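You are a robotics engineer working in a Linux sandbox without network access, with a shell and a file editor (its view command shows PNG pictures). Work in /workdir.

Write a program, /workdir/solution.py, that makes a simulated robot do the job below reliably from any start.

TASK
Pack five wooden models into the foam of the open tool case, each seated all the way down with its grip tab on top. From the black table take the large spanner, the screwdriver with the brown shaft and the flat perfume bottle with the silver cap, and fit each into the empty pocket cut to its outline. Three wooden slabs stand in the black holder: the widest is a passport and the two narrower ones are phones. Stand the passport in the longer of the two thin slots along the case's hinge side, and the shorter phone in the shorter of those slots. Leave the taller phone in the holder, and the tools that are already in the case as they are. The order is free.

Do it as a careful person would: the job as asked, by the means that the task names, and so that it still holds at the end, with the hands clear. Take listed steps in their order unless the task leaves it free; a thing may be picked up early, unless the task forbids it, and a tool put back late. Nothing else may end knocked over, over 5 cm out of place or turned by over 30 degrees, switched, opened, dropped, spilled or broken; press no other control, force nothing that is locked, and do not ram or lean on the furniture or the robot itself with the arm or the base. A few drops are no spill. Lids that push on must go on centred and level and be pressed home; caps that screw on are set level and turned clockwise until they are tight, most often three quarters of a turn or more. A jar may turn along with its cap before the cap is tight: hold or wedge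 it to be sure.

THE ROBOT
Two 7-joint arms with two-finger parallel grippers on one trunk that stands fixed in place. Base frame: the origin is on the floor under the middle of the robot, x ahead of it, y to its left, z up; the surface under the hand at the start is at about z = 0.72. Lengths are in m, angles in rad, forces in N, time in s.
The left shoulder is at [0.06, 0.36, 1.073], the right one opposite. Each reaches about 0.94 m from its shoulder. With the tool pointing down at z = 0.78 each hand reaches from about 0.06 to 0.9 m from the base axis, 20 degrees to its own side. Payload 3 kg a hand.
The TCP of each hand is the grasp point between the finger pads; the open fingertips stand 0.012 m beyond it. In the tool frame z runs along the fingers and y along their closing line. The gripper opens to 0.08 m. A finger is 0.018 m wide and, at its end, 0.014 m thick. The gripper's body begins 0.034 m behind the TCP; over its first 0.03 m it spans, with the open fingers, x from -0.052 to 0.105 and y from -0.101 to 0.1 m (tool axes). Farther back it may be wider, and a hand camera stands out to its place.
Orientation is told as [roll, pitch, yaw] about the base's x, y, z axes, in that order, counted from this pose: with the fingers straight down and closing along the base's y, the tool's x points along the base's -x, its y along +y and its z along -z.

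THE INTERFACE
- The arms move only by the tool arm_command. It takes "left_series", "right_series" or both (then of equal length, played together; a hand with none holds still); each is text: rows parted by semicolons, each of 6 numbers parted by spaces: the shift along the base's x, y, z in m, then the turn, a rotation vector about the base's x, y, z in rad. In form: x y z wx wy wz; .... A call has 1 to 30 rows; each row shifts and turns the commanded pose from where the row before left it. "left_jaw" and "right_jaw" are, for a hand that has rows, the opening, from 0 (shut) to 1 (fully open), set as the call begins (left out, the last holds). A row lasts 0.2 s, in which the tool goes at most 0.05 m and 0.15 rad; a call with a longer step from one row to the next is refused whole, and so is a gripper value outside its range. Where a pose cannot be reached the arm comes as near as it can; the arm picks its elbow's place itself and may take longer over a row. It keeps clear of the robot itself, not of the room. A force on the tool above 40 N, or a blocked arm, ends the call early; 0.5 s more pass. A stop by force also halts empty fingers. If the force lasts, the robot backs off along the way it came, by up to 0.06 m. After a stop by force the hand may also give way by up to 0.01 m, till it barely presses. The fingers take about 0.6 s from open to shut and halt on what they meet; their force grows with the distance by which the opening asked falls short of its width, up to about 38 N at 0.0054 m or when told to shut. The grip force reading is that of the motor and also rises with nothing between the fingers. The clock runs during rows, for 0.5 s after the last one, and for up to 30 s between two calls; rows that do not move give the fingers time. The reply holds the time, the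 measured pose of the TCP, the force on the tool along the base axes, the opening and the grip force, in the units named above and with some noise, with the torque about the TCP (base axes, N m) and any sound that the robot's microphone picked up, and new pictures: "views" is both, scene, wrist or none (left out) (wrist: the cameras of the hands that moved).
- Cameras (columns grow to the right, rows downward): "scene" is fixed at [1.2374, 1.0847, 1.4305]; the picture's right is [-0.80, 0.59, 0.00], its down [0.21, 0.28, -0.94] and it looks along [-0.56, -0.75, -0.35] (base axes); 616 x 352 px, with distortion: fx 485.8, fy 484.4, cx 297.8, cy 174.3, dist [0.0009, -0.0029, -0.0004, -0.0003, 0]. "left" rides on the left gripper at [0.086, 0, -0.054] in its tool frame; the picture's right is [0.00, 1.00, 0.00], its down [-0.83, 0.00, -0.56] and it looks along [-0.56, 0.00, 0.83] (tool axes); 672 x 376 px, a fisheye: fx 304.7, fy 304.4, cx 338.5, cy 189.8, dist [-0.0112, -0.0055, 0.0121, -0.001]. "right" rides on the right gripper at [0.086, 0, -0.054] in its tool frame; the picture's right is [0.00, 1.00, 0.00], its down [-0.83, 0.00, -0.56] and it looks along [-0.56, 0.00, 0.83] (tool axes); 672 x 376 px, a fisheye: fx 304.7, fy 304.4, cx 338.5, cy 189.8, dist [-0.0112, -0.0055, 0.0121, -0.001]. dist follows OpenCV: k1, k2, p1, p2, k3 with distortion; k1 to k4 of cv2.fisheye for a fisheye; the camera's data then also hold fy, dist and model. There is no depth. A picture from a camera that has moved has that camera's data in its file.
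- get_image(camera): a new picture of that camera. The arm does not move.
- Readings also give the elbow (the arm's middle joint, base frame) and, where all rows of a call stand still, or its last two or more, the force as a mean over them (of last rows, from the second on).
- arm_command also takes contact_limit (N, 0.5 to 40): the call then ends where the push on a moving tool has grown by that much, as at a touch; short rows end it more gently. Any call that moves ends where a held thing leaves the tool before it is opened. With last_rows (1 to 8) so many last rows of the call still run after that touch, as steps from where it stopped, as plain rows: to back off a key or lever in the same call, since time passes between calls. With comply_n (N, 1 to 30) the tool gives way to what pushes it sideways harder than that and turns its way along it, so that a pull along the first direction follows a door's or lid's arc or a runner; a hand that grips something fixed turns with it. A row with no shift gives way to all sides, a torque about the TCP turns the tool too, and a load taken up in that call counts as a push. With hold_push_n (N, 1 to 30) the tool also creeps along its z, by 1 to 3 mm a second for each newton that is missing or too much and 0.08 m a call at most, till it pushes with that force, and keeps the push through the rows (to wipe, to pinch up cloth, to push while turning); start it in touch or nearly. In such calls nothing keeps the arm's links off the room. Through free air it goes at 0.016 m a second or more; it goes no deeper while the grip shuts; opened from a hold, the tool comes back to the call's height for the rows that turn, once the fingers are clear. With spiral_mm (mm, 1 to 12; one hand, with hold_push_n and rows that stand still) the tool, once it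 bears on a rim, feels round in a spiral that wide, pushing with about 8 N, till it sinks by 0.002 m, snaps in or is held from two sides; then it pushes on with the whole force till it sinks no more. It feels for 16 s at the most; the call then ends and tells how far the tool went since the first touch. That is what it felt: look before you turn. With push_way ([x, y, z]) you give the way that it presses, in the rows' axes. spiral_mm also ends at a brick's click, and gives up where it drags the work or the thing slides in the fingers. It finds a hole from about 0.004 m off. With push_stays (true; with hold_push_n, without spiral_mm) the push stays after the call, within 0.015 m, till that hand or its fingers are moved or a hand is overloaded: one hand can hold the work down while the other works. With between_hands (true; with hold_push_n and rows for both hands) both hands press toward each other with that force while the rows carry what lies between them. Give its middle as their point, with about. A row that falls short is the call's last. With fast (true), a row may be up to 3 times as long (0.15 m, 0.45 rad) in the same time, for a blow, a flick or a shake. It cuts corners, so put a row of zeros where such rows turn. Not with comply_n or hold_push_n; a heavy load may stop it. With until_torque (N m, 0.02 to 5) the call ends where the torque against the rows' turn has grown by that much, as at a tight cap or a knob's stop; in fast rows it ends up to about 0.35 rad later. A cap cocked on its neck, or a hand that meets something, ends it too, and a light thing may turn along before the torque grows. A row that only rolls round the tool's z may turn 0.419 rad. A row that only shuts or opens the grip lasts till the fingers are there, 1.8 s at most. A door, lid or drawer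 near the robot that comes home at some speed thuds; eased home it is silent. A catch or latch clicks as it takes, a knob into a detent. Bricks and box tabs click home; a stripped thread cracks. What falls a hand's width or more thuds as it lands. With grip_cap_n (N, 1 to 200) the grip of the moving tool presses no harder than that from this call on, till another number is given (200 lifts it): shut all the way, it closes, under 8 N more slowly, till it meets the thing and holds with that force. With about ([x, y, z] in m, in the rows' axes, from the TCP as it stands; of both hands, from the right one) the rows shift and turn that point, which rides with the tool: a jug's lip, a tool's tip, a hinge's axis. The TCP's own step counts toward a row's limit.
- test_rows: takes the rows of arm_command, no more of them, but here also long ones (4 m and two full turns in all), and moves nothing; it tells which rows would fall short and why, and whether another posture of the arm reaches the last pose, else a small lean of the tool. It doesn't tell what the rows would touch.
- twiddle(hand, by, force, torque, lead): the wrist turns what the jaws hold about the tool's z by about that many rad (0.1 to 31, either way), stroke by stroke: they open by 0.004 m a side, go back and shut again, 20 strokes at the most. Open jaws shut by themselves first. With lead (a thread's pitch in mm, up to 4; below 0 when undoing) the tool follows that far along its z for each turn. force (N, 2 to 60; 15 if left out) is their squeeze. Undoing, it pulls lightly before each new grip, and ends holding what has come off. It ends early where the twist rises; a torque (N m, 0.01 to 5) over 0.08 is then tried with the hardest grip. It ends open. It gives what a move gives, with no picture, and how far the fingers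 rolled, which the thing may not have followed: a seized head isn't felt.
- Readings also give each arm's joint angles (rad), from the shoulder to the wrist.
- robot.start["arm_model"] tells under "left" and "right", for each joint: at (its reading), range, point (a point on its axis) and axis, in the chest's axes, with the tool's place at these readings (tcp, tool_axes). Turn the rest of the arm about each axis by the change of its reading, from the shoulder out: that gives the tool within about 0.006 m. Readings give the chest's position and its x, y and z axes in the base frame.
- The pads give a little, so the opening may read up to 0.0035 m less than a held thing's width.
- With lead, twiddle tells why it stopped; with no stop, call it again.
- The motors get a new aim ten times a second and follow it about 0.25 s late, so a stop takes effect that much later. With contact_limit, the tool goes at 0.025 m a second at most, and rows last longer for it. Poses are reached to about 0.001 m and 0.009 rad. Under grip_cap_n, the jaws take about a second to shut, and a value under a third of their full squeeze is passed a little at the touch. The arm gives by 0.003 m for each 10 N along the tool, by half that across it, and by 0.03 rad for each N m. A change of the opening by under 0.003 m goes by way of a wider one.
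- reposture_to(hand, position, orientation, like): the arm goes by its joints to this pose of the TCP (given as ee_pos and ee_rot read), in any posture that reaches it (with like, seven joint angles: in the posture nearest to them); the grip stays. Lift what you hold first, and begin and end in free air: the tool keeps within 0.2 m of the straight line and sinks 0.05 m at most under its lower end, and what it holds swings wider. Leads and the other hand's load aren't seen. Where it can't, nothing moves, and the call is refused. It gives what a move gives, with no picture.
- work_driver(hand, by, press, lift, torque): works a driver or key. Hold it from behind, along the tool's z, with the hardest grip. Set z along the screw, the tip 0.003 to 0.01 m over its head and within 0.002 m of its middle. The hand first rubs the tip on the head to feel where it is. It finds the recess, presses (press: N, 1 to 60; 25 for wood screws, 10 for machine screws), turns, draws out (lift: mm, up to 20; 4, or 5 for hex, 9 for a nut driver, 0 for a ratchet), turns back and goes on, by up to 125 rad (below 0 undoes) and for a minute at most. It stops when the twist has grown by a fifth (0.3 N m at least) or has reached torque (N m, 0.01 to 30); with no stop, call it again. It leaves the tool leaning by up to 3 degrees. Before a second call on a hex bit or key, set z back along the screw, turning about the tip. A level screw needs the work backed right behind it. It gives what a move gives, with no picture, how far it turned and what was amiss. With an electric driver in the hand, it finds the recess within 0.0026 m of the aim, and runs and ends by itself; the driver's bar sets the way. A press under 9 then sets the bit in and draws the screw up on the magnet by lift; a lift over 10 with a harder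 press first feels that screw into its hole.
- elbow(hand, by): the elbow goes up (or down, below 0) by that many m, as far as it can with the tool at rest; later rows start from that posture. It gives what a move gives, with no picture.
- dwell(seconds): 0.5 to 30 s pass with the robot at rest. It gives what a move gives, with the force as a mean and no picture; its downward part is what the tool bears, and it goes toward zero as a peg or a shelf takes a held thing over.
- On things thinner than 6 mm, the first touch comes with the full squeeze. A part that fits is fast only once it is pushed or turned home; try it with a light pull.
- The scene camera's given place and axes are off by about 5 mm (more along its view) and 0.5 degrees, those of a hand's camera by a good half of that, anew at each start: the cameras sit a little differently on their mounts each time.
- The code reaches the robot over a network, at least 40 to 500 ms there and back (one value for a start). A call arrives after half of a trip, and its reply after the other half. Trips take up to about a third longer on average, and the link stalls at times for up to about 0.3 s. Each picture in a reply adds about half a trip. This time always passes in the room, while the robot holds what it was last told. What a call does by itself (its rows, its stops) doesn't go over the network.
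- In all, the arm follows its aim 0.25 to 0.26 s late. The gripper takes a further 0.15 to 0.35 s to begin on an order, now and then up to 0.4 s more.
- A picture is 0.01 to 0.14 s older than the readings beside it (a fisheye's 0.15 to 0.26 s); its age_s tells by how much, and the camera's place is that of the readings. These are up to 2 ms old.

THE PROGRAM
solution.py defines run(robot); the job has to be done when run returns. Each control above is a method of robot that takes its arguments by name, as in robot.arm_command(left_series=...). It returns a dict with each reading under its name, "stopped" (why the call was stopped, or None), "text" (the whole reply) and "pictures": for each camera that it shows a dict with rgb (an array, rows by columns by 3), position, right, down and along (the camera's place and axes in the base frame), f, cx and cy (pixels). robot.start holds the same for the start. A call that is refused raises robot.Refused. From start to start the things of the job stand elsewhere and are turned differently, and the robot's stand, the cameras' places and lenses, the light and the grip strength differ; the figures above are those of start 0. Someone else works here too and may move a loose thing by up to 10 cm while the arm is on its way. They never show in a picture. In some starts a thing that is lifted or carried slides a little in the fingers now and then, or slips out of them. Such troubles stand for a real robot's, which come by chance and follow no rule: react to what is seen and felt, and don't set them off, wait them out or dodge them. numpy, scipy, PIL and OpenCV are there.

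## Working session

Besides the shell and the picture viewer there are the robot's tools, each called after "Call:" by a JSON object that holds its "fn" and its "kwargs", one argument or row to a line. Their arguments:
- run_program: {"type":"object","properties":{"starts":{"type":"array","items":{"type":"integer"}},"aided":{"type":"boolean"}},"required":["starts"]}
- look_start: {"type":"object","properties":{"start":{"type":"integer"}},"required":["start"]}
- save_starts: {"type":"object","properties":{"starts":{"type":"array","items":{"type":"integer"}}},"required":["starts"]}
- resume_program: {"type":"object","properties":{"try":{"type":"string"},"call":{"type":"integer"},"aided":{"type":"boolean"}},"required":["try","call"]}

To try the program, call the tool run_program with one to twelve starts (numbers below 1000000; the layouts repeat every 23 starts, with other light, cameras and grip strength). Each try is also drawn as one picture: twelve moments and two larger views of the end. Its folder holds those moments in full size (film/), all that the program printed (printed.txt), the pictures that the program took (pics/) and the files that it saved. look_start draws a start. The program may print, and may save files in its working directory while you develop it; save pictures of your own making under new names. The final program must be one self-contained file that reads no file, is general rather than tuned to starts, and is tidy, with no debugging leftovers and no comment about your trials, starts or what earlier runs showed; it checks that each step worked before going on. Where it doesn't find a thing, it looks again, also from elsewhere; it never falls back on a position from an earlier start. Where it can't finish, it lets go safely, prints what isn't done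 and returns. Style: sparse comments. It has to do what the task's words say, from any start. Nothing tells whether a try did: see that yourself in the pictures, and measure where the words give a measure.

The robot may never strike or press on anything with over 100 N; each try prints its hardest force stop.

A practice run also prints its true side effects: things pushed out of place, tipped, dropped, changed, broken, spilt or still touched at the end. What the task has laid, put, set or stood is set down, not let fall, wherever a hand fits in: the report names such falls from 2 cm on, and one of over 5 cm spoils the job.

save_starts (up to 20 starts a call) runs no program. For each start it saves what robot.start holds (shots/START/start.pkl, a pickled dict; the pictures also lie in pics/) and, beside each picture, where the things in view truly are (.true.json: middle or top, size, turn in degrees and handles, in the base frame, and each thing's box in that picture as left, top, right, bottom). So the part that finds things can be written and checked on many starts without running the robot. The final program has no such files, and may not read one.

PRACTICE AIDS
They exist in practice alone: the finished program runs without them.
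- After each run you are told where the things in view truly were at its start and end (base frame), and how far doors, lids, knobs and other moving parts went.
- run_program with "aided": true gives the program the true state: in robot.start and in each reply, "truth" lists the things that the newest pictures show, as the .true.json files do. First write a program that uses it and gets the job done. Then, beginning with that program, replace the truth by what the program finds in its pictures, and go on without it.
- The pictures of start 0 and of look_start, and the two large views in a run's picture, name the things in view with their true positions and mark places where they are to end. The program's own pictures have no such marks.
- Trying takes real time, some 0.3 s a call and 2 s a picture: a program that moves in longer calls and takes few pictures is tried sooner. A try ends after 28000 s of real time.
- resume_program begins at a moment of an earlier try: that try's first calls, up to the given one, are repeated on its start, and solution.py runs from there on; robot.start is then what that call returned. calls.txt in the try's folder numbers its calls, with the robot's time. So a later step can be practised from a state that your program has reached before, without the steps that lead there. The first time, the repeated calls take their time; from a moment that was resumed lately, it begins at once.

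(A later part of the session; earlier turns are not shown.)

```bash
cd /workdir; cat > tab.py <<'E'
import json,pickle,glob,collections
rows=collections.defaultdict(list)
for s in range(23):
    th={}
    for f in glob.glob(f'shots/{s}/pics/*.true.json'):
        for t in json.load(open(f))['things']: th[t['name']]=t
    for n,t in th.items():
        rows[n].append((s,t.get('centre',t.get('top')),t.get('yaw'),t.get('tilt'),t.get('size'),t.get('foot_top_z'),t.get('pivot')))
    d=pickle.load(open(f'shots/{s}/start.pkl','rb'))
    rows['robot'].append((s,d['left_ee_pos'],d['right_ee_pos'],d['chest position'],d['pictures']['scene']['position'].tolist(),d['pictures']['left']['f'],d['pictures']['right']['f']))
for n,r in rows.items():
    print(n)
    for x in r: print('  ',*[y for y in x if y is not None])
E
python3 tab.py
```

```text
large wooden spanner
   0 [0.441, 0.346, 0.738] -92.0 0 [0.261, 0.067, 0.037] [0.72, 0.757]
   1 [0.427, 0.008, 0.738] -90.0 0 [0.261, 0.067, 0.037] [0.72, 0.757]
   2 [0.353, 0.188, 0.738] 2.0 0 [0.261, 0.067, 0.037] [0.72, 0.757]
   3 [0.432, 0.201, 0.738] -77.0 0 [0.261, 0.067, 0.037] [0.72, 0.757]
   4 [0.469, -0.088, 0.738] -93.0 0 [0.261, 0.067, 0.037] [0.72, 0.757]
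   5 [0.434, 0.134, 0.738] 13.0 0 [0.261, 0.067, 0.037] [0.72, 0.757]
   6 [0.303, 0.245, 0.738] -81.0 0 [0.261, 0.067, 0.037] [0.72, 0.757]
   7 [0.446, 0.196, 0.738] 120.0 0 [0.261, 0.067, 0.037] [0.72, 0.757]
   8 [0.442, 0.117, 0.738] -70.0 0 [0.261, 0.067, 0.037] [0.72, 0.757]
   9 [0.531, 0.075, 0.738] -59.0 0 [0.261, 0.067, 0.037] [0.72, 0.757]
   10 [0.496, 0.025, 0.738] 112.0 0 [0.261, 0.067, 0.037] [0.72, 0.757]
   11 [0.418, 0.219, 0.738] -99.0 0 [0.261, 0.067, 0.037] [0.72, 0.757]
   12 [0.478, 0.079, 0.738] -130.0 0 [0.261, 0.067, 0.037] [0.72, 0.757]
   13 [0.474, -0.016, 0.738] 130.0 0 [0.261, 0.067, 0.037] [0.72, 0.757]
   14 [0.569, 0.158, 0.738] -174.0 0 [0.261, 0.067, 0.037] [0.72, 0.757]
   15 [0.383, 0.259, 0.738] 79.0 0 [0.261, 0.067, 0.037] [0.72, 0.757]
   16 [0.398, 0.014, 0.738] 91.0 0 [0.261, 0.067, 0.037] [0.72, 0.757]
   17 [0.273, 0.15, 0.738] 82.0 0 [0.261, 0.067, 0.037] [0.72, 0.757]
   18 [0.507, 0.05, 0.738] 110.0 0 [0.261, 0.067, 0.037] [0.72, 0.757]
   19 [0.36, 0.205, 0.738] 177.0 0 [0.261, 0.067, 0.037] [0.72, 0.757]
   20 [0.464, 0.205, 0.738] -125.0 0 [0.261, 0.067, 0.037] [0.72, 0.757]
   21 [0.491, 0.158, 0.738] 10.0 0 [0.261, 0.067, 0.037] [0.72, 0.757]
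   22 [0.49, 0.081, 0.738] 82.0 0 [0.261, 0.067, 0.037] [0.72, 0.757]
large spanner pocket
   0 [0.788, -0.018, 0.912] 1.0 [0.268, 0.074]
   1 [0.738, -0.118, 0.912] 1.0 [0.268, 0.074]
   2 [0.788, -0.018, 0.912] 1.0 [0.268, 0.074]
   3 [0.738, -0.018, 0.912] 1.0 [0.268, 0.074]
   4 [0.738, -0.118, 0.912] 1.0 [0.268, 0.074]
   5 [0.788, -0.068, 0.912] 1.0 [0.268, 0.074]
   6 [0.788, -0.068, 0.912] 1.0 [0.268, 0.074]
   7 [0.788, -0.118, 0.912] 1.0 [0.268, 0.074]
   8 [0.738, -0.118, 0.912] 1.0 [0.268, 0.074]
   9 [0.788, -0.068, 0.912] 1.0 [0.268, 0.074]
   10 [0.788, -0.118, 0.912] 1.0 [0.268, 0.074]
   11 [0.838, -0.118, 0.912] 1.0 [0.268, 0.074]
   12 [0.738, -0.118, 0.912] 1.0 [0.268, 0.074]
   13 [0.738, -0.118, 0.912] 1.0 [0.268, 0.074]
   14 [0.838, -0.118, 0.912] 1.0 [0.268, 0.074]
   15 [0.838, -0.018, 0.912] 1.0 [0.268, 0.074]
   16 [0.738, -0.118, 0.912] 1.0 [0.268, 0.074]
   17 [0.738, -0.118, 0.912] 1.0 [0.268, 0.074]
   18 [0.788, -0.068, 0.912] 1.0 [0.268, 0.074]
   19 [0.738, -0.018, 0.912] 1.0 [0.268, 0.074]
   20 [0.738, -0.018, 0.912] 1.0 [0.268, 0.074]
   21 [0.738, -0.068, 0.912] 1.0 [0.268, 0.074]
   22 [0.788, -0.068, 0.912] 1.0 [0.268, 0.074]
wooden screwdriver
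   0 [0.318, 0.253, 0.746] -70.0 0 [0.217, 0.041, 0.053] [0.72, 0.773]
   1 [0.353, 0.396, 0.746] -37.0 0 [0.217, 0.041, 0.053] [0.72, 0.773]
   2 [0.365, 0.45, 0.746] -127.0 0 [0.217, 0.041, 0.053] [0.72, 0.773]
   3 [0.296, 0.229, 0.746] -84.0 0 [0.217, 0.041, 0.053] [0.72, 0.773]
   4 [0.303, 0.278, 0.746] 165.0 0 [0.217, 0.041, 0.053] [0.72, 0.773]
   5 [0.353, 0.34, 0.746] 154.0 0 [0.217, 0.041, 0.053] [0.72, 0.773]
   6 [0.498, 0.485, 0.746] 179.0 0 [0.217, 0.041, 0.053] [0.72, 0.773]
   7 [0.504, 0.444, 0.746] 25.0 0 [0.217, 0.041, 0.053] [0.72, 0.773]
   8 [0.315, 0.314, 0.746] -166.0 0 [0.217, 0.041, 0.053] [0.72, 0.773]
   9 [0.423, 0.336, 0.746] 10.0 0 [0.217, 0.041, 0.053] [0.72, 0.773]
   10 [0.371, 0.292, 0.746] -13.0 0 [0.217, 0.041, 0.053] [0.72, 0.773]
   11 [0.578, 0.233, 0.746] 62.0 0 [0.217, 0.041, 0.053] [0.72, 0.773]
   12 [0.313, 0.291, 0.746] 31.0 0 [0.217, 0.041, 0.053] [0.72, 0.773]
   13 [0.396, 0.434, 0.746] -93.0 0 [0.217, 0.041, 0.053] [0.72, 0.773]
   14 [0.438, 0.339, 0.746] -3.0 0 [0.217, 0.041, 0.053] [0.72, 0.773]
   15 [0.556, 0.293, 0.746] 45.0 0 [0.217, 0.041, 0.053] [0.72, 0.773]
   16 [0.453, 0.342, 0.746] 16.0 0 [0.217, 0.041, 0.053] [0.72, 0.773]
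   17 [0.45, 0.341, 0.746] 56.0 0 [0.217, 0.041, 0.053] [0.72, 0.773]
   18 [0.45, 0.263, 0.746] -170.0 0 [0.217, 0.041, 0.053] [0.72, 0.773]
   19 [0.478, 0.31, 0.746] 14.0 0 [0.217, 0.041, 0.053] [0.72, 0.773]
   20 [0.473, 0.484, 0.746] 46.0 0 [0.217, 0.041, 0.053] [0.72, 0.773]
   21 [0.469, 0.373, 0.746] 60.0 0 [0.217, 0.041, 0.053] [0.72, 0.773]
   22 [0.406, 0.358, 0.746] 56.0 0 [0.217, 0.041, 0.053] [0.72, 0.773]
screwdriver pocket
   0 [0.776, 0.055, 0.898] 180.0 [0.223, 0.052]
   1 [0.726, -0.045, 0.898] 180.0 [0.223, 0.052]
   2 [0.776, 0.055, 0.898] 180.0 [0.223, 0.052]
   3 [0.726, 0.055, 0.898] 180.0 [0.223, 0.052]
   4 [0.726, -0.045, 0.898] 180.0 [0.223, 0.052]
   5 [0.776, 0.005, 0.898] 180.0 [0.223, 0.052]
   6 [0.776, 0.005, 0.898] 180.0 [0.223, 0.052]
   7 [0.776, -0.045, 0.898] 180.0 [0.223, 0.052]
   8 [0.726, -0.045, 0.898] 180.0 [0.223, 0.052]
   9 [0.776, 0.005, 0.898] 180.0 [0.223, 0.052]
   10 [0.776, -0.045, 0.898] 180.0 [0.223, 0.052]
   11 [0.826, -0.045, 0.898] 180.0 [0.223, 0.052]
   12 [0.726, -0.045, 0.898] 180.0 [0.223, 0.052]
   13 [0.726, -0.045, 0.898] 180.0 [0.223, 0.052]
   14 [0.826, -0.045, 0.898] 180.0 [0.223, 0.052]
   15 [0.826, 0.055, 0.898] 180.0 [0.223, 0.052]
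   16 [0.726, -0.045, 0.898] 180.0 [0.223, 0.052]
   17 [0.726, -0.045, 0.898] 180.0 [0.223, 0.052]
   18 [0.776, 0.005, 0.898] 180.0 [0.223, 0.052]
   19 [0.726, 0.055, 0.898] 180.0 [0.223, 0.052]
   20 [0.726, 0.055, 0.898] 180.0 [0.223, 0.052]
   21 [0.726, 0.005, 0.898] 180.0 [0.223, 0.052]
   22 [0.776, 0.005, 0.898] 180.0 [0.223, 0.052]
wooden passport
   0 [0.408, -0.113, 0.817] -90.0 0 [0.092, 0.012, 0.147] [0.744, 0.891]
   1 [0.358, -0.213, 0.817] -90.0 0 [0.092, 0.012, 0.147] [0.744, 0.891]
   2 [0.408, -0.112, 0.817] -90.0 0 [0.092, 0.012, 0.147] [0.744, 0.891]
   3 [0.358, -0.113, 0.817] -90.0 0 [0.092, 0.012, 0.147] [0.744, 0.891]
   4 [0.358, -0.212, 0.817] -90.0 0 [0.092, 0.012, 0.147] [0.744, 0.891]
   5 [0.408, -0.162, 0.817] -90.0 0 [0.092, 0.012, 0.147] [0.744, 0.891]
   6 [0.408, -0.162, 0.817] -90.0 0 [0.092, 0.012, 0.147] [0.744, 0.891]
   7 [0.408, -0.212, 0.817] -90.0 0 [0.092, 0.012, 0.147] [0.744, 0.891]
   8 [0.358, -0.212, 0.817] -90.0 0 [0.092, 0.012, 0.147] [0.744, 0.891]
   9 [0.408, -0.162, 0.817] -90.0 0 [0.092, 0.012, 0.147] [0.744, 0.891]
   10 [0.408, -0.212, 0.817] -90.0 0 [0.092, 0.012, 0.147] [0.744, 0.891]
   11 [0.458, -0.212, 0.817] -90.0 0 [0.092, 0.012, 0.147] [0.744, 0.891]
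   12 [0.358, -0.212, 0.817] -90.0 0 [0.092, 0.012, 0.147] [0.744, 0.891]
   13 [0.358, -0.212, 0.817] -90.0 0 [0.092, 0.012, 0.147] [0.744, 0.891]
   14 [0.458, -0.212, 0.817] -90.0 0 [0.092, 0.012, 0.147] [0.744, 0.891]
   15 [0.458, -0.112, 0.817] -90.0 0 [0.092, 0.012, 0.147] [0.744, 0.891]
   16 [0.358, -0.213, 0.817] -90.0 0 [0.092, 0.012, 0.147] [0.744, 0.891]
   17 [0.358, -0.212, 0.817] -90.0 0 [0.092, 0.012, 0.147] [0.744, 0.891]
   18 [0.408, -0.162, 0.817] -90.0 0 [0.092, 0.012, 0.147] [0.744, 0.891]
   19 [0.358, -0.113, 0.817] -90.0 0 [0.092, 0.012, 0.147] [0.744, 0.891]
   20 [0.358, -0.113, 0.817] -90.0 0 [0.092, 0.012, 0.147] [0.744, 0.891]
   21 [0.358, -0.162, 0.817] -90.0 0 [0.092, 0.012, 0.147] [0.744, 0.891]
   22 [0.408, -0.162, 0.817] -90.0 0 [0.092, 0.012, 0.147] [0.744, 0.891]
small wooden phone
   0 [0.408, -0.256, 0.818] -90.0 0 [0.072, 0.01, 0.149] [0.744, 0.893]
   1 [0.358, -0.356, 0.818] -90.0 0 [0.072, 0.01, 0.149] [0.744, 0.893]
   2 [0.408, -0.256, 0.818] -90.0 0 [0.072, 0.01, 0.149] [0.744, 0.893]
   3 [0.358, -0.256, 0.818] -90.0 0 [0.072, 0.01, 0.149] [0.744, 0.893]
   4 [0.358, -0.356, 0.818] -90.0 0 [0.072, 0.01, 0.149] [0.744, 0.893]
   5 [0.408, -0.306, 0.818] -90.0 0 [0.072, 0.01, 0.149] [0.744, 0.893]
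   6 [0.408, -0.306, 0.818] -90.0 0 [0.072, 0.01, 0.149] [0.744, 0.893]
   7 [0.408, -0.356, 0.818] -90.0 0 [0.072, 0.01, 0.149] [0.744, 0.893]
   8 [0.358, -0.356, 0.818] -90.0 0 [0.072, 0.01, 0.149] [0.744, 0.893]
   9 [0.408, -0.306, 0.818] -90.0 0 [0.072, 0.01, 0.149] [0.744, 0.893]
   10 [0.408, -0.356, 0.818] -90.0 0 [0.072, 0.01, 0.149] [0.744, 0.893]
   11 [0.458, -0.356, 0.818] -90.0 0 [0.072, 0.01, 0.149] [0.744, 0.893]
   12 [0.358, -0.356, 0.818] -90.0 0 [0.072, 0.01, 0.149] [0.744, 0.893]
   13 [0.358, -0.356, 0.818] -90.0 0 [0.072, 0.01, 0.149] [0.744, 0.893]
   14 [0.458, -0.356, 0.818] -90.0 0 [0.072, 0.01, 0.149] [0.744, 0.893]
   15 [0.458, -0.256, 0.818] -90.0 0 [0.072, 0.01, 0.149] [0.744, 0.893]
   16 [0.358, -0.356, 0.818] -90.0 0 [0.072, 0.01, 0.149] [0.744, 0.893]
   17 [0.358, -0.356, 0.818] -90.0 0 [0.072, 0.01, 0.149] [0.744, 0.893]
   18 [0.408, -0.306, 0.818] -90.0 0 [0.072, 0.01, 0.149] [0.744, 0.893]
   19 [0.358, -0.256, 0.818] -90.0 0 [0.072, 0.01, 0.149] [0.744, 0.893]
   20 [0.358, -0.256, 0.818] -90.0 0 [0.072, 0.01, 0.149] [0.744, 0.893]
   21 [0.358, -0.306, 0.818] -90.0 0 [0.072, 0.01, 0.149] [0.744, 0.893]
   22 [0.408, -0.306, 0.818] -90.0 0 [0.072, 0.01, 0.149] [0.744, 0.893]
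wooden perfume bottle
   0 [0.349, 0.058, 0.744] -73.0 90 [0.048, 0.094, 0.083] [0.72, 0.768]
   1 [0.299, -0.042, 0.744] -73.0 90 [0.048, 0.094, 0.083] [0.72, 0.768]
   2 [0.349, 0.059, 0.744] -73.0 90 [0.048, 0.094, 0.083] [0.72, 0.768]
   3 [0.299, 0.058, 0.744] -73.0 90 [0.048, 0.094, 0.083] [0.72, 0.768]
   4 [0.299, -0.041, 0.744] -73.0 90 [0.048, 0.094, 0.083] [0.72, 0.768]
   5 [0.349, 0.009, 0.744] -73.0 90 [0.048, 0.094, 0.083] [0.72, 0.768]
   6 [0.349, 0.009, 0.744] -73.0 90 [0.048, 0.094, 0.083] [0.72, 0.768]
   7 [0.349, -0.041, 0.744] -73.0 90 [0.048, 0.094, 0.083] [0.72, 0.768]
   8 [0.299, -0.041, 0.744] -73.0 90 [0.048, 0.094, 0.083] [0.72, 0.768]
   9 [0.349, 0.009, 0.744] -73.0 90 [0.048, 0.094, 0.083] [0.72, 0.768]
   10 [0.349, -0.041, 0.744] -73.0 90 [0.048, 0.094, 0.083] [0.72, 0.768]
   11 [0.399, -0.041, 0.744] -73.0 90 [0.048, 0.094, 0.083] [0.72, 0.768]
   12 [0.299, -0.041, 0.744] -73.0 90 [0.048, 0.094, 0.083] [0.72, 0.768]
   13 [0.299, -0.041, 0.744] -73.0 90 [0.048, 0.094, 0.083] [0.72, 0.768]
   14 [0.399, -0.041, 0.744] -73.0 90 [0.048, 0.094, 0.083] [0.72, 0.768]
   15 [0.399, 0.059, 0.744] -73.0 90 [0.048, 0.094, 0.083] [0.72, 0.768]
   16 [0.299, -0.042, 0.744] -73.0 90 [0.048, 0.094, 0.083] [0.72, 0.768]
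   17 [0.299, -0.041, 0.744] -73.0 90 [0.048, 0.094, 0.083] [0.72, 0.768]
   18 [0.349, 0.009, 0.744] -73.0 90 [0.048, 0.094, 0.083] [0.72, 0.768]
   19 [0.299, 0.058, 0.744] -73.0 90 [0.048, 0.094, 0.083] [0.72, 0.768]
   20 [0.299, 0.058, 0.744] -73.0 90 [0.048, 0.094, 0.083] [0.72, 0.768]
   21 [0.299, 0.009, 0.744] -73.0 90 [0.048, 0.094, 0.083] [0.72, 0.768]
   22 [0.349, 0.009, 0.744] -73.0 90 [0.048, 0.094, 0.083] [0.72, 0.768]
perfume pocket
   0 [0.706, -0.158, 0.904] -90.0 [0.097, 0.1]
   1 [0.656, -0.258, 0.904] -90.0 [0.097, 0.1]
   2 [0.707, -0.158, 0.904] -90.0 [0.097, 0.1]
   3 [0.656, -0.158, 0.904] -90.0 [0.097, 0.1]
   4 [0.657, -0.258, 0.904] -90.0 [0.097, 0.1]
   5 [0.707, -0.208, 0.904] -90.0 [0.097, 0.1]
   6 [0.707, -0.208, 0.904] -90.0 [0.097, 0.1]
   7 [0.707, -0.258, 0.904] -90.0 [0.097, 0.1]
   8 [0.657, -0.258, 0.904] -90.0 [0.097, 0.1]
   9 [0.707, -0.208, 0.904] -90.0 [0.097, 0.1]
   10 [0.707, -0.258, 0.904] -90.0 [0.097, 0.1]
   11 [0.757, -0.258, 0.904] -90.0 [0.097, 0.1]
   12 [0.657, -0.258, 0.904] -90.0 [0.097, 0.1]
   13 [0.657, -0.258, 0.904] -90.0 [0.097, 0.1]
   14 [0.757, -0.258, 0.904] -90.0 [0.097, 0.1]
   15 [0.757, -0.158, 0.904] -90.0 [0.097, 0.1]
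   16 [0.656, -0.258, 0.904] -90.0 [0.097, 0.1]
   17 [0.657, -0.258, 0.904] -90.0 [0.097, 0.1]
   18 [0.707, -0.208, 0.904] -90.0 [0.097, 0.1]
   19 [0.656, -0.158, 0.904] -90.0 [0.097, 0.1]
   20 [0.656, -0.158, 0.904] -90.0 [0.097, 0.1]
   21 [0.657, -0.208, 0.904] -90.0 [0.097, 0.1]
   22 [0.707, -0.208, 0.904] -90.0 [0.097, 0.1]
near stay link
   0 [0.592, -0.316, 1.077] [0.59, -0.26, 1.03]
   1 [0.541, -0.416, 1.077] [0.54, -0.36, 1.03]
   2 [0.592, -0.316, 1.077] [0.59, -0.26, 1.03]
   3 [0.542, -0.316, 1.077] [0.54, -0.26, 1.03]
   4 [0.542, -0.416, 1.077] [0.54, -0.36, 1.03]
   5 [0.592, -0.366, 1.077] [0.59, -0.31, 1.03]
   6 [0.592, -0.366, 1.077] [0.59, -0.31, 1.03]
   7 [0.592, -0.416, 1.077] [0.59, -0.36, 1.03]
   8 [0.542, -0.416, 1.077] [0.54, -0.36, 1.03]
   9 [0.592, -0.366, 1.077] [0.59, -0.31, 1.03]
   10 [0.592, -0.416, 1.077] [0.59, -0.36, 1.03]
   11 [0.642, -0.416, 1.077] [0.64, -0.36, 1.03]
   12 [0.542, -0.416, 1.077] [0.54, -0.36, 1.03]
   13 [0.542, -0.416, 1.077] [0.54, -0.36, 1.03]
   14 [0.642, -0.416, 1.077] [0.64, -0.36, 1.03]
   15 [0.642, -0.316, 1.077] [0.64, -0.26, 1.03]
   16 [0.541, -0.416, 1.077] [0.54, -0.36, 1.03]
   17 [0.542, -0.416, 1.077] [0.54, -0.36, 1.03]
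   18 [0.592, -0.366, 1.077] [0.59, -0.31, 1.03]
   19 [0.542, -0.316, 1.077] [0.54, -0.26, 1.03]
   20 [0.542, -0.316, 1.077] [0.54, -0.26, 1.03]
   21 [0.542, -0.366, 1.077] [0.54, -0.31, 1.03]
   22 [0.592, -0.366, 1.077] [0.59, -0.31, 1.03]
near stay arm
   0 [0.588, -0.194, 0.982] [0.59, -0.127, 0.934]
   1 [0.538, -0.294, 0.982] [0.54, -0.227, 0.934]
   2 [0.588, -0.194, 0.982] [0.59, -0.127, 0.934]
   3 [0.538, -0.194, 0.982] [0.54, -0.127, 0.934]
   4 [0.538, -0.294, 0.982] [0.54, -0.227, 0.934]
   5 [0.588, -0.244, 0.982] [0.59, -0.177, 0.934]
   6 [0.588, -0.244, 0.982] [0.59, -0.177, 0.934]
   7 [0.588, -0.294, 0.982] [0.59, -0.227, 0.934]
   8 [0.538, -0.294, 0.982] [0.54, -0.227, 0.934]
   9 [0.588, -0.244, 0.982] [0.59, -0.177, 0.934]
   10 [0.588, -0.294, 0.982] [0.59, -0.227, 0.934]
   11 [0.638, -0.294, 0.982] [0.64, -0.227, 0.934]
   12 [0.538, -0.294, 0.982] [0.54, -0.227, 0.934]
   13 [0.538, -0.294, 0.982] [0.54, -0.227, 0.934]
   14 [0.638, -0.294, 0.982] [0.64, -0.227, 0.934]
   15 [0.638, -0.194, 0.982] [0.64, -0.127, 0.934]
   16 [0.538, -0.294, 0.982] [0.54, -0.227, 0.934]
   17 [0.538, -0.294, 0.982] [0.54, -0.227, 0.934]
   18 [0.588, -0.244, 0.982] [0.59, -0.177, 0.934]
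   19 [0.538, -0.194, 0.982] [0.54, -0.127, 0.934]
   20 [0.538, -0.194, 0.982] [0.54, -0.127, 0.934]
   21 [0.538, -0.244, 0.982] [0.54, -0.177, 0.934]
   22 [0.588, -0.244, 0.982] [0.59, -0.177, 0.934]
near case latch
   0 [0.733, 0.176, 0.888] [0.733, 0.174, 0.918]
   1 [0.683, 0.076, 0.888] [0.683, 0.074, 0.918]
   2 [0.733, 0.176, 0.888] [0.733, 0.175, 0.918]
   3 [0.683, 0.176, 0.888] [0.683, 0.174, 0.918]
   4 [0.683, 0.076, 0.888] [0.683, 0.075, 0.918]
   5 [0.733, 0.126, 0.888] [0.733, 0.125, 0.918]
   6 [0.733, 0.126, 0.888] [0.733, 0.125, 0.918]
   7 [0.733, 0.076, 0.888] [0.733, 0.075, 0.918]
   8 [0.683, 0.076, 0.888] [0.683, 0.075, 0.918]
   9 [0.733, 0.126, 0.888] [0.733, 0.125, 0.918]
   10 [0.733, 0.076, 0.888] [0.733, 0.075, 0.918]
   11 [0.783, 0.076, 0.888] [0.783, 0.075, 0.918]
   12 [0.683, 0.076, 0.888] [0.683, 0.075, 0.918]
   13 [0.683, 0.076, 0.888] [0.683, 0.075, 0.918]
   14 [0.783, 0.076, 0.888] [0.783, 0.075, 0.918]
   15 [0.783, 0.176, 0.888] [0.783, 0.175, 0.918]
   16 [0.683, 0.076, 0.888] [0.683, 0.074, 0.918]
   17 [0.683, 0.076, 0.888] [0.683, 0.075, 0.918]
   18 [0.733, 0.126, 0.888] [0.733, 0.125, 0.918]
   19 [0.683, 0.176, 0.888] [0.683, 0.174, 0.918]
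   20 [0.683, 0.176, 0.888] [0.683, 0.174, 0.918]
   21 [0.683, 0.126, 0.888] [0.683, 0.125, 0.918]
   22 [0.733, 0.126, 0.888] [0.733, 0.125, 0.918]
large wooden phone
   0 [0.436, -0.256, 0.832] -90.0 0 [0.072, 0.01, 0.177] [0.744, 0.921]
   1 [0.386, -0.356, 0.832] -90.0 0 [0.072, 0.01, 0.177] [0.744, 0.921]
   2 [0.436, -0.256, 0.832] -90.0 0 [0.072, 0.01, 0.177] [0.744, 0.921]
   4 [0.386, -0.356, 0.832] -90.0 0 [0.072, 0.01, 0.177] [0.744, 0.921]
   5 [0.436, -0.306, 0.832] -90.0 0 [0.072, 0.01, 0.177] [0.744, 0.921]
   6 [0.436, -0.306, 0.832] -90.0 0 [0.072, 0.01, 0.177] [0.744, 0.921]
   7 [0.436, -0.356, 0.832] -90.0 0 [0.072, 0.01, 0.177] [0.744, 0.921]
   8 [0.386, -0.356, 0.832] -90.0 0 [0.072, 0.01, 0.177] [0.744, 0.921]
   9 [0.436, -0.306, 0.832] -90.0 0 [0.072, 0.01, 0.177] [0.744, 0.921]
   10 [0.436, -0.356, 0.832] -90.0 0 [0.072, 0.01, 0.177] [0.744, 0.921]
   11 [0.486, -0.356, 0.832] -90.0 0 [0.072, 0.01, 0.177] [0.744, 0.921]
   12 [0.386, -0.356, 0.832] -90.0 0 [0.072, 0.01, 0.177] [0.744, 0.921]
   13 [0.386, -0.356, 0.832] -90.0 0 [0.072, 0.01, 0.177] [0.744, 0.921]
   14 [0.486, -0.356, 0.832] -90.0 0 [0.072, 0.01, 0.177] [0.744, 0.921]
   15 [0.486, -0.256, 0.832] -90.0 0 [0.072, 0.01, 0.177] [0.744, 0.921]
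   16 [0.386, -0.356, 0.832] -90.0 0 [0.072, 0.01, 0.177] [0.744, 0.921]
   17 [0.386, -0.356, 0.832] -90.0 0 [0.072, 0.01, 0.177] [0.744, 0.921]
   18 [0.436, -0.306, 0.832] -90.0 0 [0.072, 0.01, 0.177] [0.744, 0.921]
   19 [0.386, -0.256, 0.832] -90.0 0 [0.072, 0.01, 0.177] [0.744, 0.921]
   20 [0.386, -0.256, 0.832] -90.0 0 [0.072, 0.01, 0.177] [0.744, 0.921]
   21 [0.386, -0.306, 0.832] -90.0 0 [0.072, 0.01, 0.177] [0.744, 0.921]
   22 [0.436, -0.306, 0.832] -90.0 0 [0.072, 0.01, 0.177] [0.744, 0.921]
slotted holder
   0 [0.42, -0.18, 0.759] -90.0 0 [0.259, 0.08, 0.079] [0.72, 0.799]
   1 [0.37, -0.28, 0.759] -90.0 0 [0.259, 0.08, 0.079] [0.72, 0.799]
   4 [0.37, -0.28, 0.759] -90.0 0 [0.259, 0.08, 0.079] [0.72, 0.799]
   5 [0.42, -0.23, 0.759] -90.0 0 [0.259, 0.08, 0.079] [0.72, 0.799]
   7 [0.42, -0.28, 0.759] -90.0 0 [0.259, 0.08, 0.079] [0.72, 0.799]
   8 [0.37, -0.28, 0.759] -90.0 0 [0.259, 0.08, 0.079] [0.72, 0.799]
   9 [0.42, -0.23, 0.759] -90.0 0 [0.259, 0.08, 0.079] [0.72, 0.799]
   10 [0.42, -0.28, 0.759] -90.0 0 [0.259, 0.08, 0.079] [0.72, 0.799]
   11 [0.47, -0.28, 0.759] -90.0 0 [0.259, 0.08, 0.079] [0.72, 0.799]
   13 [0.37, -0.28, 0.759] -90.0 0 [0.259, 0.08, 0.079] [0.72, 0.799]
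   14 [0.47, -0.28, 0.759] -90.0 0 [0.259, 0.08, 0.079] [0.72, 0.799]
   15 [0.47, -0.18, 0.759] -90.0 0 [0.259, 0.08, 0.079] [0.72, 0.799]
   16 [0.37, -0.28, 0.759] -90.0 0 [0.259, 0.08, 0.079] [0.72, 0.799]
   17 [0.37, -0.28, 0.759] -90.0 0 [0.259, 0.08, 0.079] [0.72, 0.799]
   22 [0.42, -0.23, 0.759] -90.0 0 [0.259, 0.08, 0.079] [0.72, 0.799]
robot
   0 [0.6072, 0.2885, 1.1713] [0.48, -0.2539, 1.1822] [-0.0001, -0.0, 1.0729] [1.2374, 1.0847, 1.4305] 304.7 304.7
   1 [0.3342, 0.0333, 1.1473] [0.5797, -0.3745, 1.1315] [0.0001, -0.0002, 1.0729] [0.4294, -0.2594, 1.9742] 304.7 304.7
   2 [0.5302, 0.1984, 1.1862] [0.5365, -0.2779, 1.225] [0.0002, -0.0001, 1.073] [-0.1461, 1.1871, 1.4447] 304.7 304.7
   3 [0.6263, 0.221, 1.203] [0.6136, -0.2479, 1.2239] [-0.0, -0.0, 1.0729] [1.0121, 1.1081, 1.4069] 304.7 304.7
   4 [0.6391, 0.0453, 1.1956] [0.4005, -0.2738, 1.1727] [0.0001, 0.0001, 1.0731] [0.7069, -0.3173, 1.8949] 304.7 304.7
   5 [0.5896, 0.1376, 1.231] [0.5423, -0.3149, 1.1475] [-0.0002, -0.0, 1.073] [0.8393, 0.8863, 1.3052] 304.7 304.7
   6 [0.5988, 0.1573, 1.2097] [0.4769, -0.2967, 1.2284] [-0.0001, 0.0, 1.0729] [0.5744, 0.0278, 2.3291] 304.7 304.7
   7 [0.6058, 0.1336, 1.182] [0.4861, -0.2967, 1.1835] [-0.0, 0.0, 1.0727] [0.1518, -0.7576, 1.364] 304.7 304.7
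   8 [0.332, 0.051, 1.1365] [0.4022, -0.2713, 1.1606] [0.0, 0.0001, 1.0732] [0.8374, 0.8615, 1.3138] 304.7 304.7
   9 [0.6401, 0.1128, 1.1963] [0.4732, -0.2705, 1.1259] [-0.0003, 0.0, 1.073] [0.5109, -0.1416, 1.9452] 304.7 304.7
   10 [0.507, 0.123, 1.1427] [0.4836, -0.432, 1.1332] [0.0001, 0.0, 1.073] [0.0282, 0.7674, 1.3912] 304.7 304.7
   11 [0.5823, 0.0719, 1.2077] [0.5376, -0.3466, 1.1565] [-0.0, 0.0001, 1.0729] [0.8864, 0.7865, 1.355] 304.7 304.7
   12 [0.5303, 0.0509, 1.2193] [0.4533, -0.4024, 1.2152] [-0.0001, -0.0001, 1.073] [1.0385, 0.7099, 1.3224] 304.7 304.7
   13 [0.3342, 0.0319, 1.1503] [0.3871, -0.2923, 1.198] [-0.0001, -0.0, 1.0728] [0.6378, -0.1813, 1.9541] 304.7 304.7
   14 [0.5372, 0.1236, 1.1243] [0.4468, -0.3274, 1.1492] [-0.0, 0.0001, 1.073] [0.7271, 0.0258, 1.9842] 304.7 304.7
   15 [0.5039, 0.1263, 1.1395] [0.4315, -0.2218, 1.1458] [0.0, -0.0001, 1.073] [0.8378, 0.8717, 1.3295] 304.7 304.7
   16 [0.6001, 0.0821, 1.2326] [0.4365, -0.2989, 1.1478] [-0.0, -0.0001, 1.0729] [0.874, 0.7916, 1.3562] 304.7 304.7
   17 [0.5224, 0.1259, 1.2076] [0.4694, -0.3263, 1.1572] [0.0001, -0.0002, 1.0728] [1.0213, 0.7242, 1.3748] 304.7 304.7
   18 [0.5532, 0.1303, 1.22] [0.5562, -0.2947, 1.2287] [0.0001, -0.0001, 1.0731] [0.8586, 0.7604, 1.3195] 304.7 304.7
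   19 [0.5208, 0.1745, 1.1974] [0.5897, -0.2427, 1.2064] [-0.0, -0.0, 1.0729] [0.9448, 0.7363, 1.3545] 304.7 304.7
   20 [0.4971, 0.2022, 1.1874] [0.4229, -0.2377, 1.2215] [0.0002, 0.0003, 1.073] [0.0089, 1.2952, 1.4763] 304.7 304.7
   21 [0.5682, 0.1235, 1.2249] [0.5712, -0.283, 1.1968] [0.0001, -0.0001, 1.0729] [0.5643, -0.1435, 1.9173] 304.7 304.7
   22 [0.6404, 0.1987, 1.1318] [0.4604, -0.3205, 1.1331] [0.0002, 0.0, 1.0732] [0.5316, -0.0875, 2.2802] 304.7 304.7
phone pocket
   1 [0.771, -0.328, 0.818] 0.0 [0.078, 0.016]
   4 [0.771, -0.328, 0.818] 0.0 [0.078, 0.016]
tool case lid
   1 [0.863, -0.529, 1.197] [0.863, -0.439, 0.942]
   2 [0.913, -0.429, 1.197] [0.913, -0.339, 0.942]
   3 [0.863, -0.429, 1.197] [0.863, -0.339, 0.942]
   5 [0.913, -0.479, 1.197] [0.913, -0.389, 0.942]
   10 [0.913, -0.529, 1.197] [0.913, -0.439, 0.942]
   12 [0.863, -0.529, 1.197] [0.863, -0.439, 0.942]
   17 [0.863, -0.529, 1.197] [0.863, -0.439, 0.942]
   18 [0.913, -0.479, 1.197] [0.913, -0.389, 0.942]
   19 [0.863, -0.429, 1.197] [0.863, -0.339, 0.942]
   21 [0.863, -0.479, 1.197] [0.863, -0.389, 0.942]
perfume bottle cap
   1 [0.298, -0.079, 0.732] 71.0 90 [0.024, 0.024, 0.019] [0.72, 0.744]
   8 [0.298, -0.078, 0.732] 71.0 90 [0.024, 0.024, 0.019] [0.72, 0.744]
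   13 [0.298, -0.078, 0.732] 71.0 90 [0.024, 0.024, 0.019] [0.72, 0.744]
   15 [0.398, 0.022, 0.732] 71.0 90 [0.024, 0.024, 0.019] [0.72, 0.744]
passport pocket
   3 [0.664, -0.229, 0.843] 0.0 [0.098, 0.018]
   4 [0.664, -0.329, 0.843] 0.0 [0.098, 0.018]
   18 [0.714, -0.279, 0.843] 0.0 [0.098, 0.018]
   19 [0.664, -0.229, 0.843] 0.0 [0.098, 0.018]
   21 [0.664, -0.279, 0.843] 0.0 [0.098, 0.018]
wooden torch
   4 [0.993, -0.044, 0.921] 180.0 0 [0.2, 0.053, 0.058] [0.892, 0.95]
```

```bash
cd /workdir; python3 -c "
from PIL import Image
W=Image.new('RGB',(616*3,352*4))
for s in range(12):
    W.paste(Image.open(f'shots/{s}/pics/000_scene.png'),(616*(s%3),352*(s//3)))
W.save('pics/m.png')
Image.open('shots/0/pics/000_scene.png').resize((1848,1056),Image.LANCZOS).save('pics/s0.png')
"
```

```text
(no output)
```

View /workdir/pics/m.png

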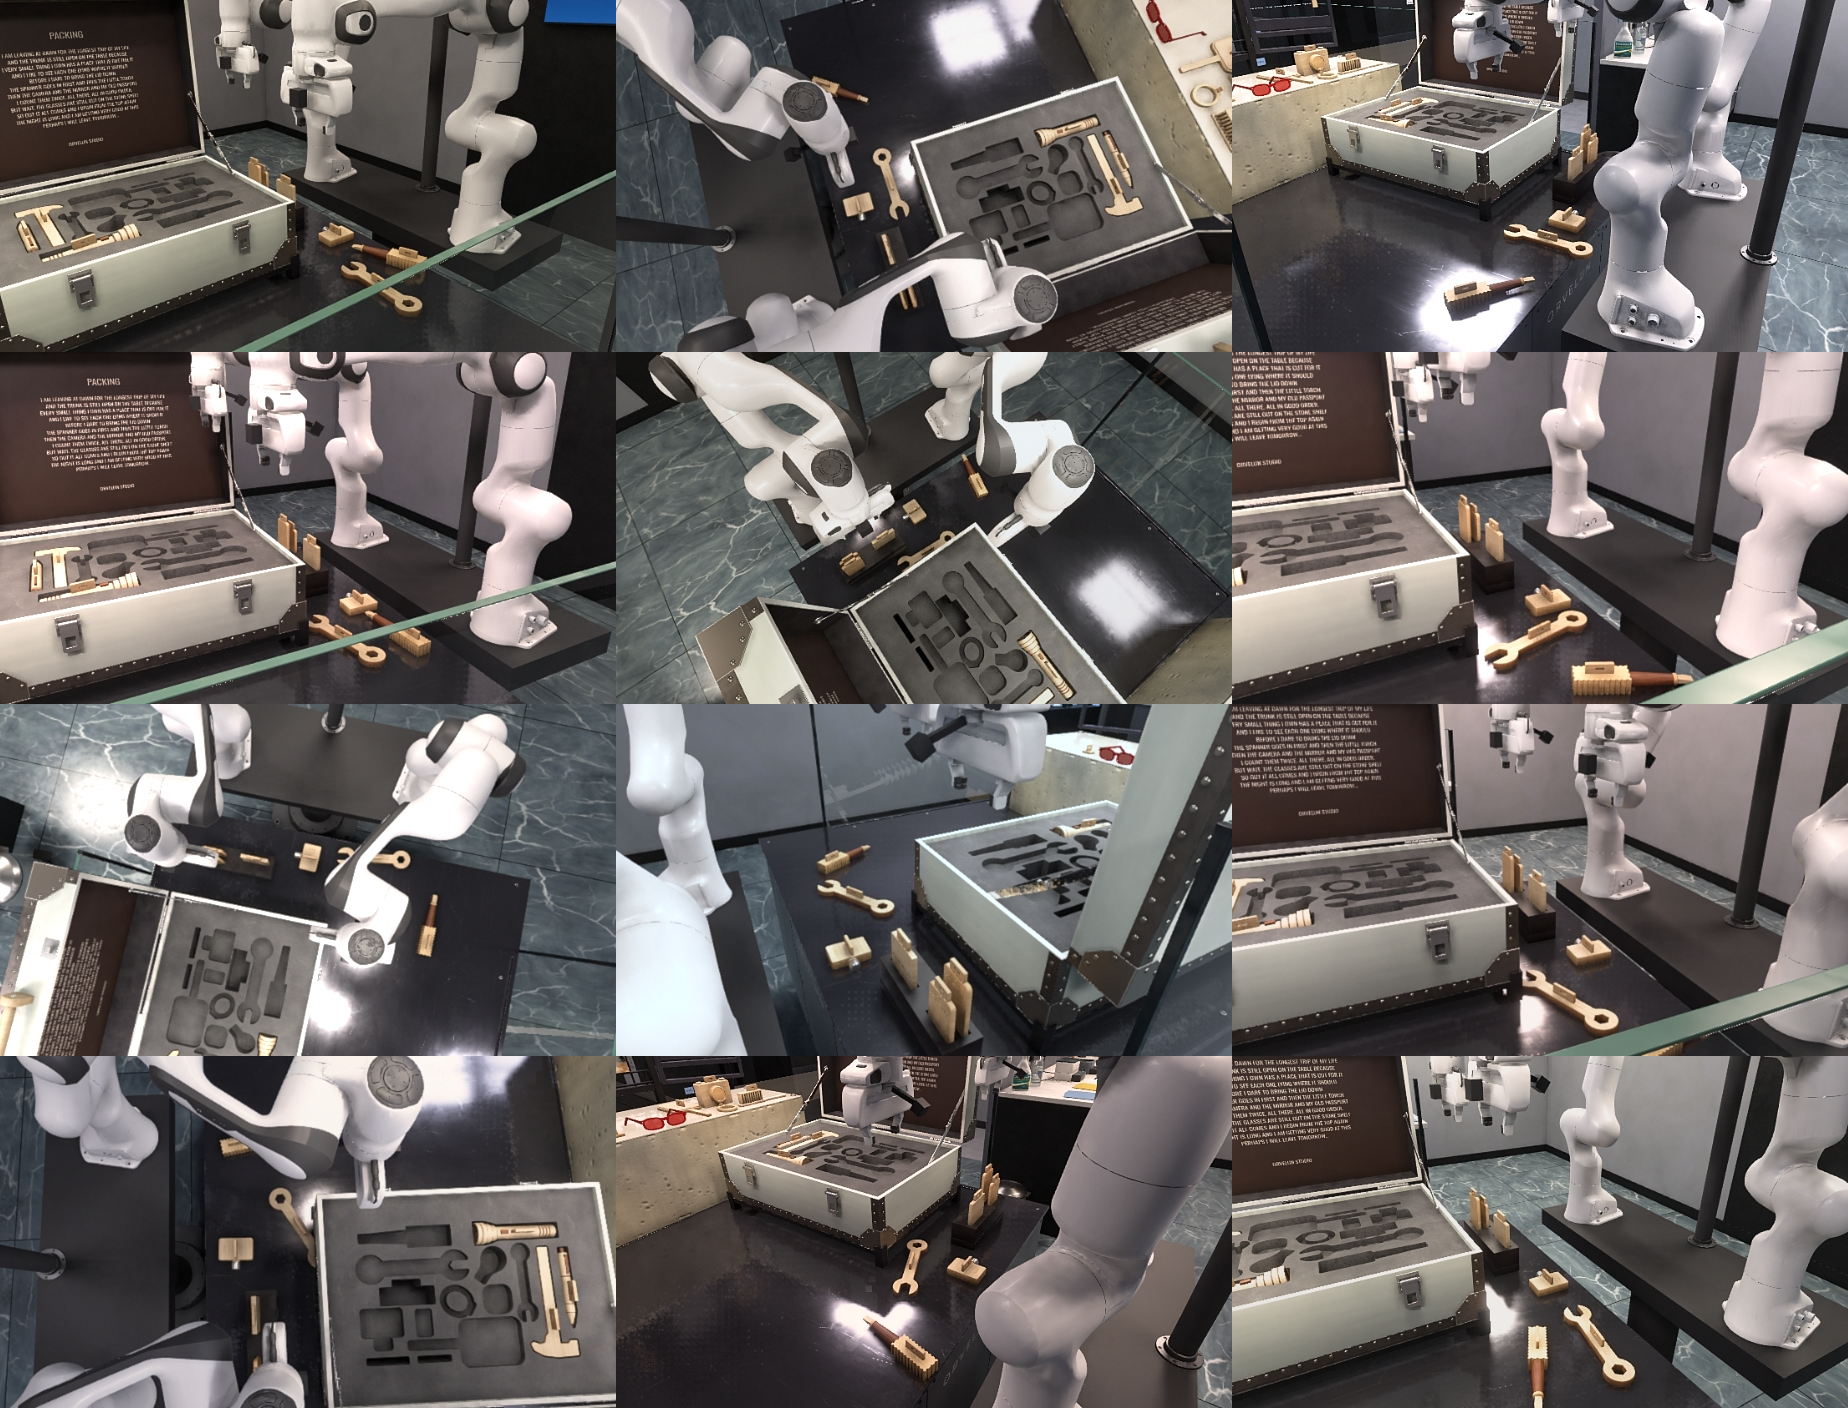

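View /workdir/pics/s0.png

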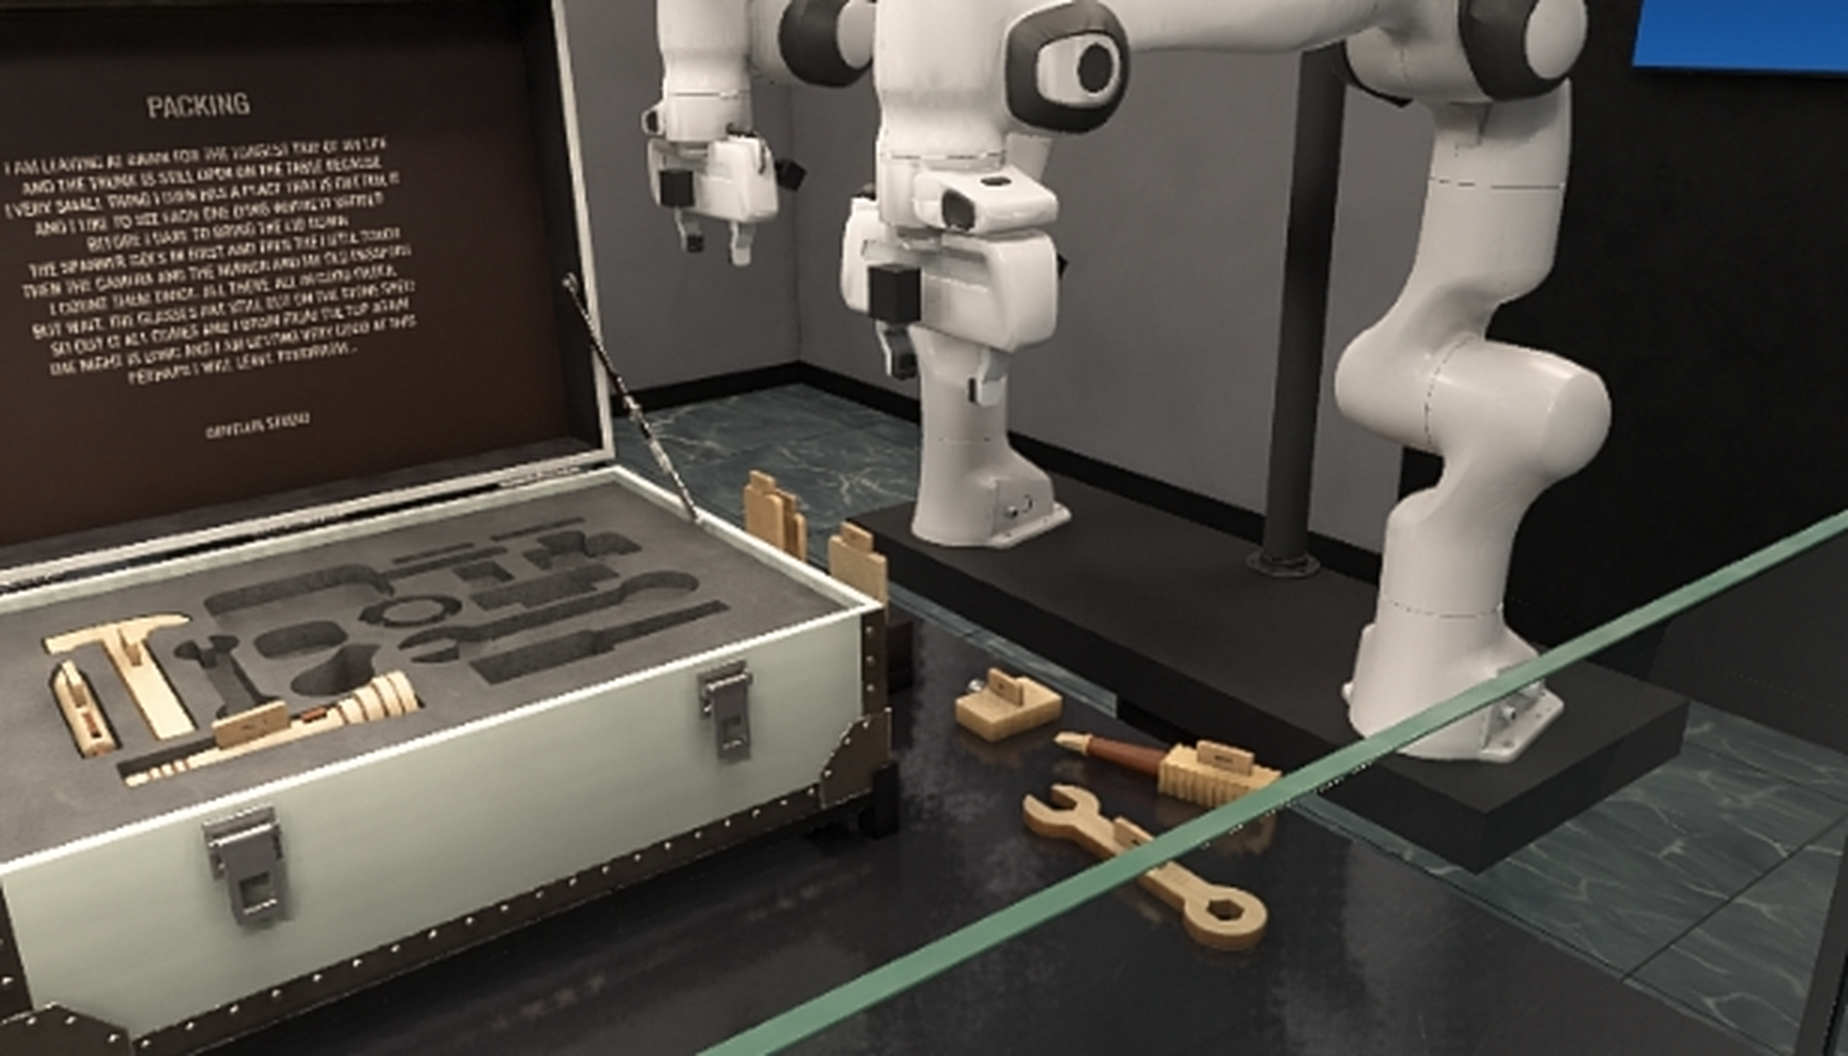

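```bash
cd /workdir; mkdir -p dev; cat > dev/base.py <<'E'
import numpy as np, pickle
from scipy.spatial.transform import Rotation as Rot
R0=np.diag([-1.,1,-1])
def rpy(r,p,y): return Rot.from_euler('xyz',[r,p,y]).as_matrix()@R0
def ori(yaw,tilt=0,roll=0):
    # yaw about z; tilt>0: fingers point forward
    return Rot.from_euler('ZYX',np.radians([yaw,-tilt,roll])).as_matrix()@R0
class B:
    def __init__(s,robot):
        s.r=robot; s.last=robot.start; s.log=[]
    def pose(s,h): return np.array(s.last[h+'_ee_pos']),rpy(*s.last[h+'_ee_rot'])
    def move(s,h,p,R,views='none',step=.04,hold=2,**kw):
        p0,Ra=s.pose(h); d=np.array(p)-p0; w=Rot.from_matrix(R@Ra.T).as_rotvec()
        n=int(max(1,np.ceil(np.linalg.norm(d)/step),np.ceil(np.linalg.norm(w)/.14)))
        rows=[np.r_[d,w]/n]*n+[np.zeros(6)]*hold
        while rows:
            c,rows=rows[:30],rows[30:]
            s.last=s.r.arm_command(**{h+'_series':';'.join(' '.join('%.6f'%v for v in r) for r in c)},views='none' if rows else views,**kw)
        p1,R1=s.pose(h)
        print(h,np.round(p,4),'err',np.round((p1-p)*1e3,1),np.round(np.degrees(Rot.from_matrix(R1@R.T).as_rotvec()),2),s.last['stopped'],s.last[h+'_joint angles'],s.last['clock'])
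        if s.last.get('pictures'): s.log.append(s.last)
        return s.last
    def view(s,h,target,dist,yaw,tilt,views='wrist'):
        R=ori(yaw,tilt); al=R@np.array([-.5619,0,.8272])
        p=np.array(target)-al*dist-R@np.array([.086,0,-.054])
        return s.move(h,p,R,views)
    def save(s): pickle.dump(s.log,open('log.pkl','wb'))
E
cat > solution.py <<'E'
import sys; sys.path.insert(0,'/workdir/dev')
exec(open('/workdir/dev/base.py').read())
def run(robot):
    b=B(robot)
    b.move('right',[.40,-.3,1.2],ori(0))
    b.move('left',[.6,.1,1.2],ori(0),'wrist')
    print(b.last['text'])
    for yaw,tilt in [(0,-20),(-60,-20),(-120,-20),(-90,0)]:
        b.view('left',[.74,-.02,.93],.3,yaw,tilt)
    b.move('left',[.45,.3,1.15],ori(0))
    for yaw,tilt in [(0,-30),(0,0),(-60,0),(-120,0),(-90,-30)]:
        b.view('left',[.441,.346,.74],.22,yaw,tilt)
    for yaw,tilt in [(-70,-30),(-70,0),(20,-30),(20,0),(80,0)]:
        b.view('left',[.318,.253,.75],.22,yaw,tilt)
    for yaw,tilt in [(0,-30),(0,0),(-90,0),(-90,-30)]:
        b.view('left',[.349,.058,.75],.24,yaw,tilt)
    b.move('left',[.45,.35,1.15],ori(0))
    for yaw,tilt in [(0,0),(0,-30),(60,0),(90,0)]:
        b.view('right',[.42,-.18,.87],.26,yaw,tilt)
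    b.move('right',[.45,-.18,1.2],ori(0))
    b.move('right',[.7,-.12,1.2],ori(0),'both')
    b.move('right',[.72,-.15,1.1],ori(0),'both')
    b.move('right',[.72,-.15,1.15],ori(90),'both')
    b.save()
E
```

```text
(no output)
```

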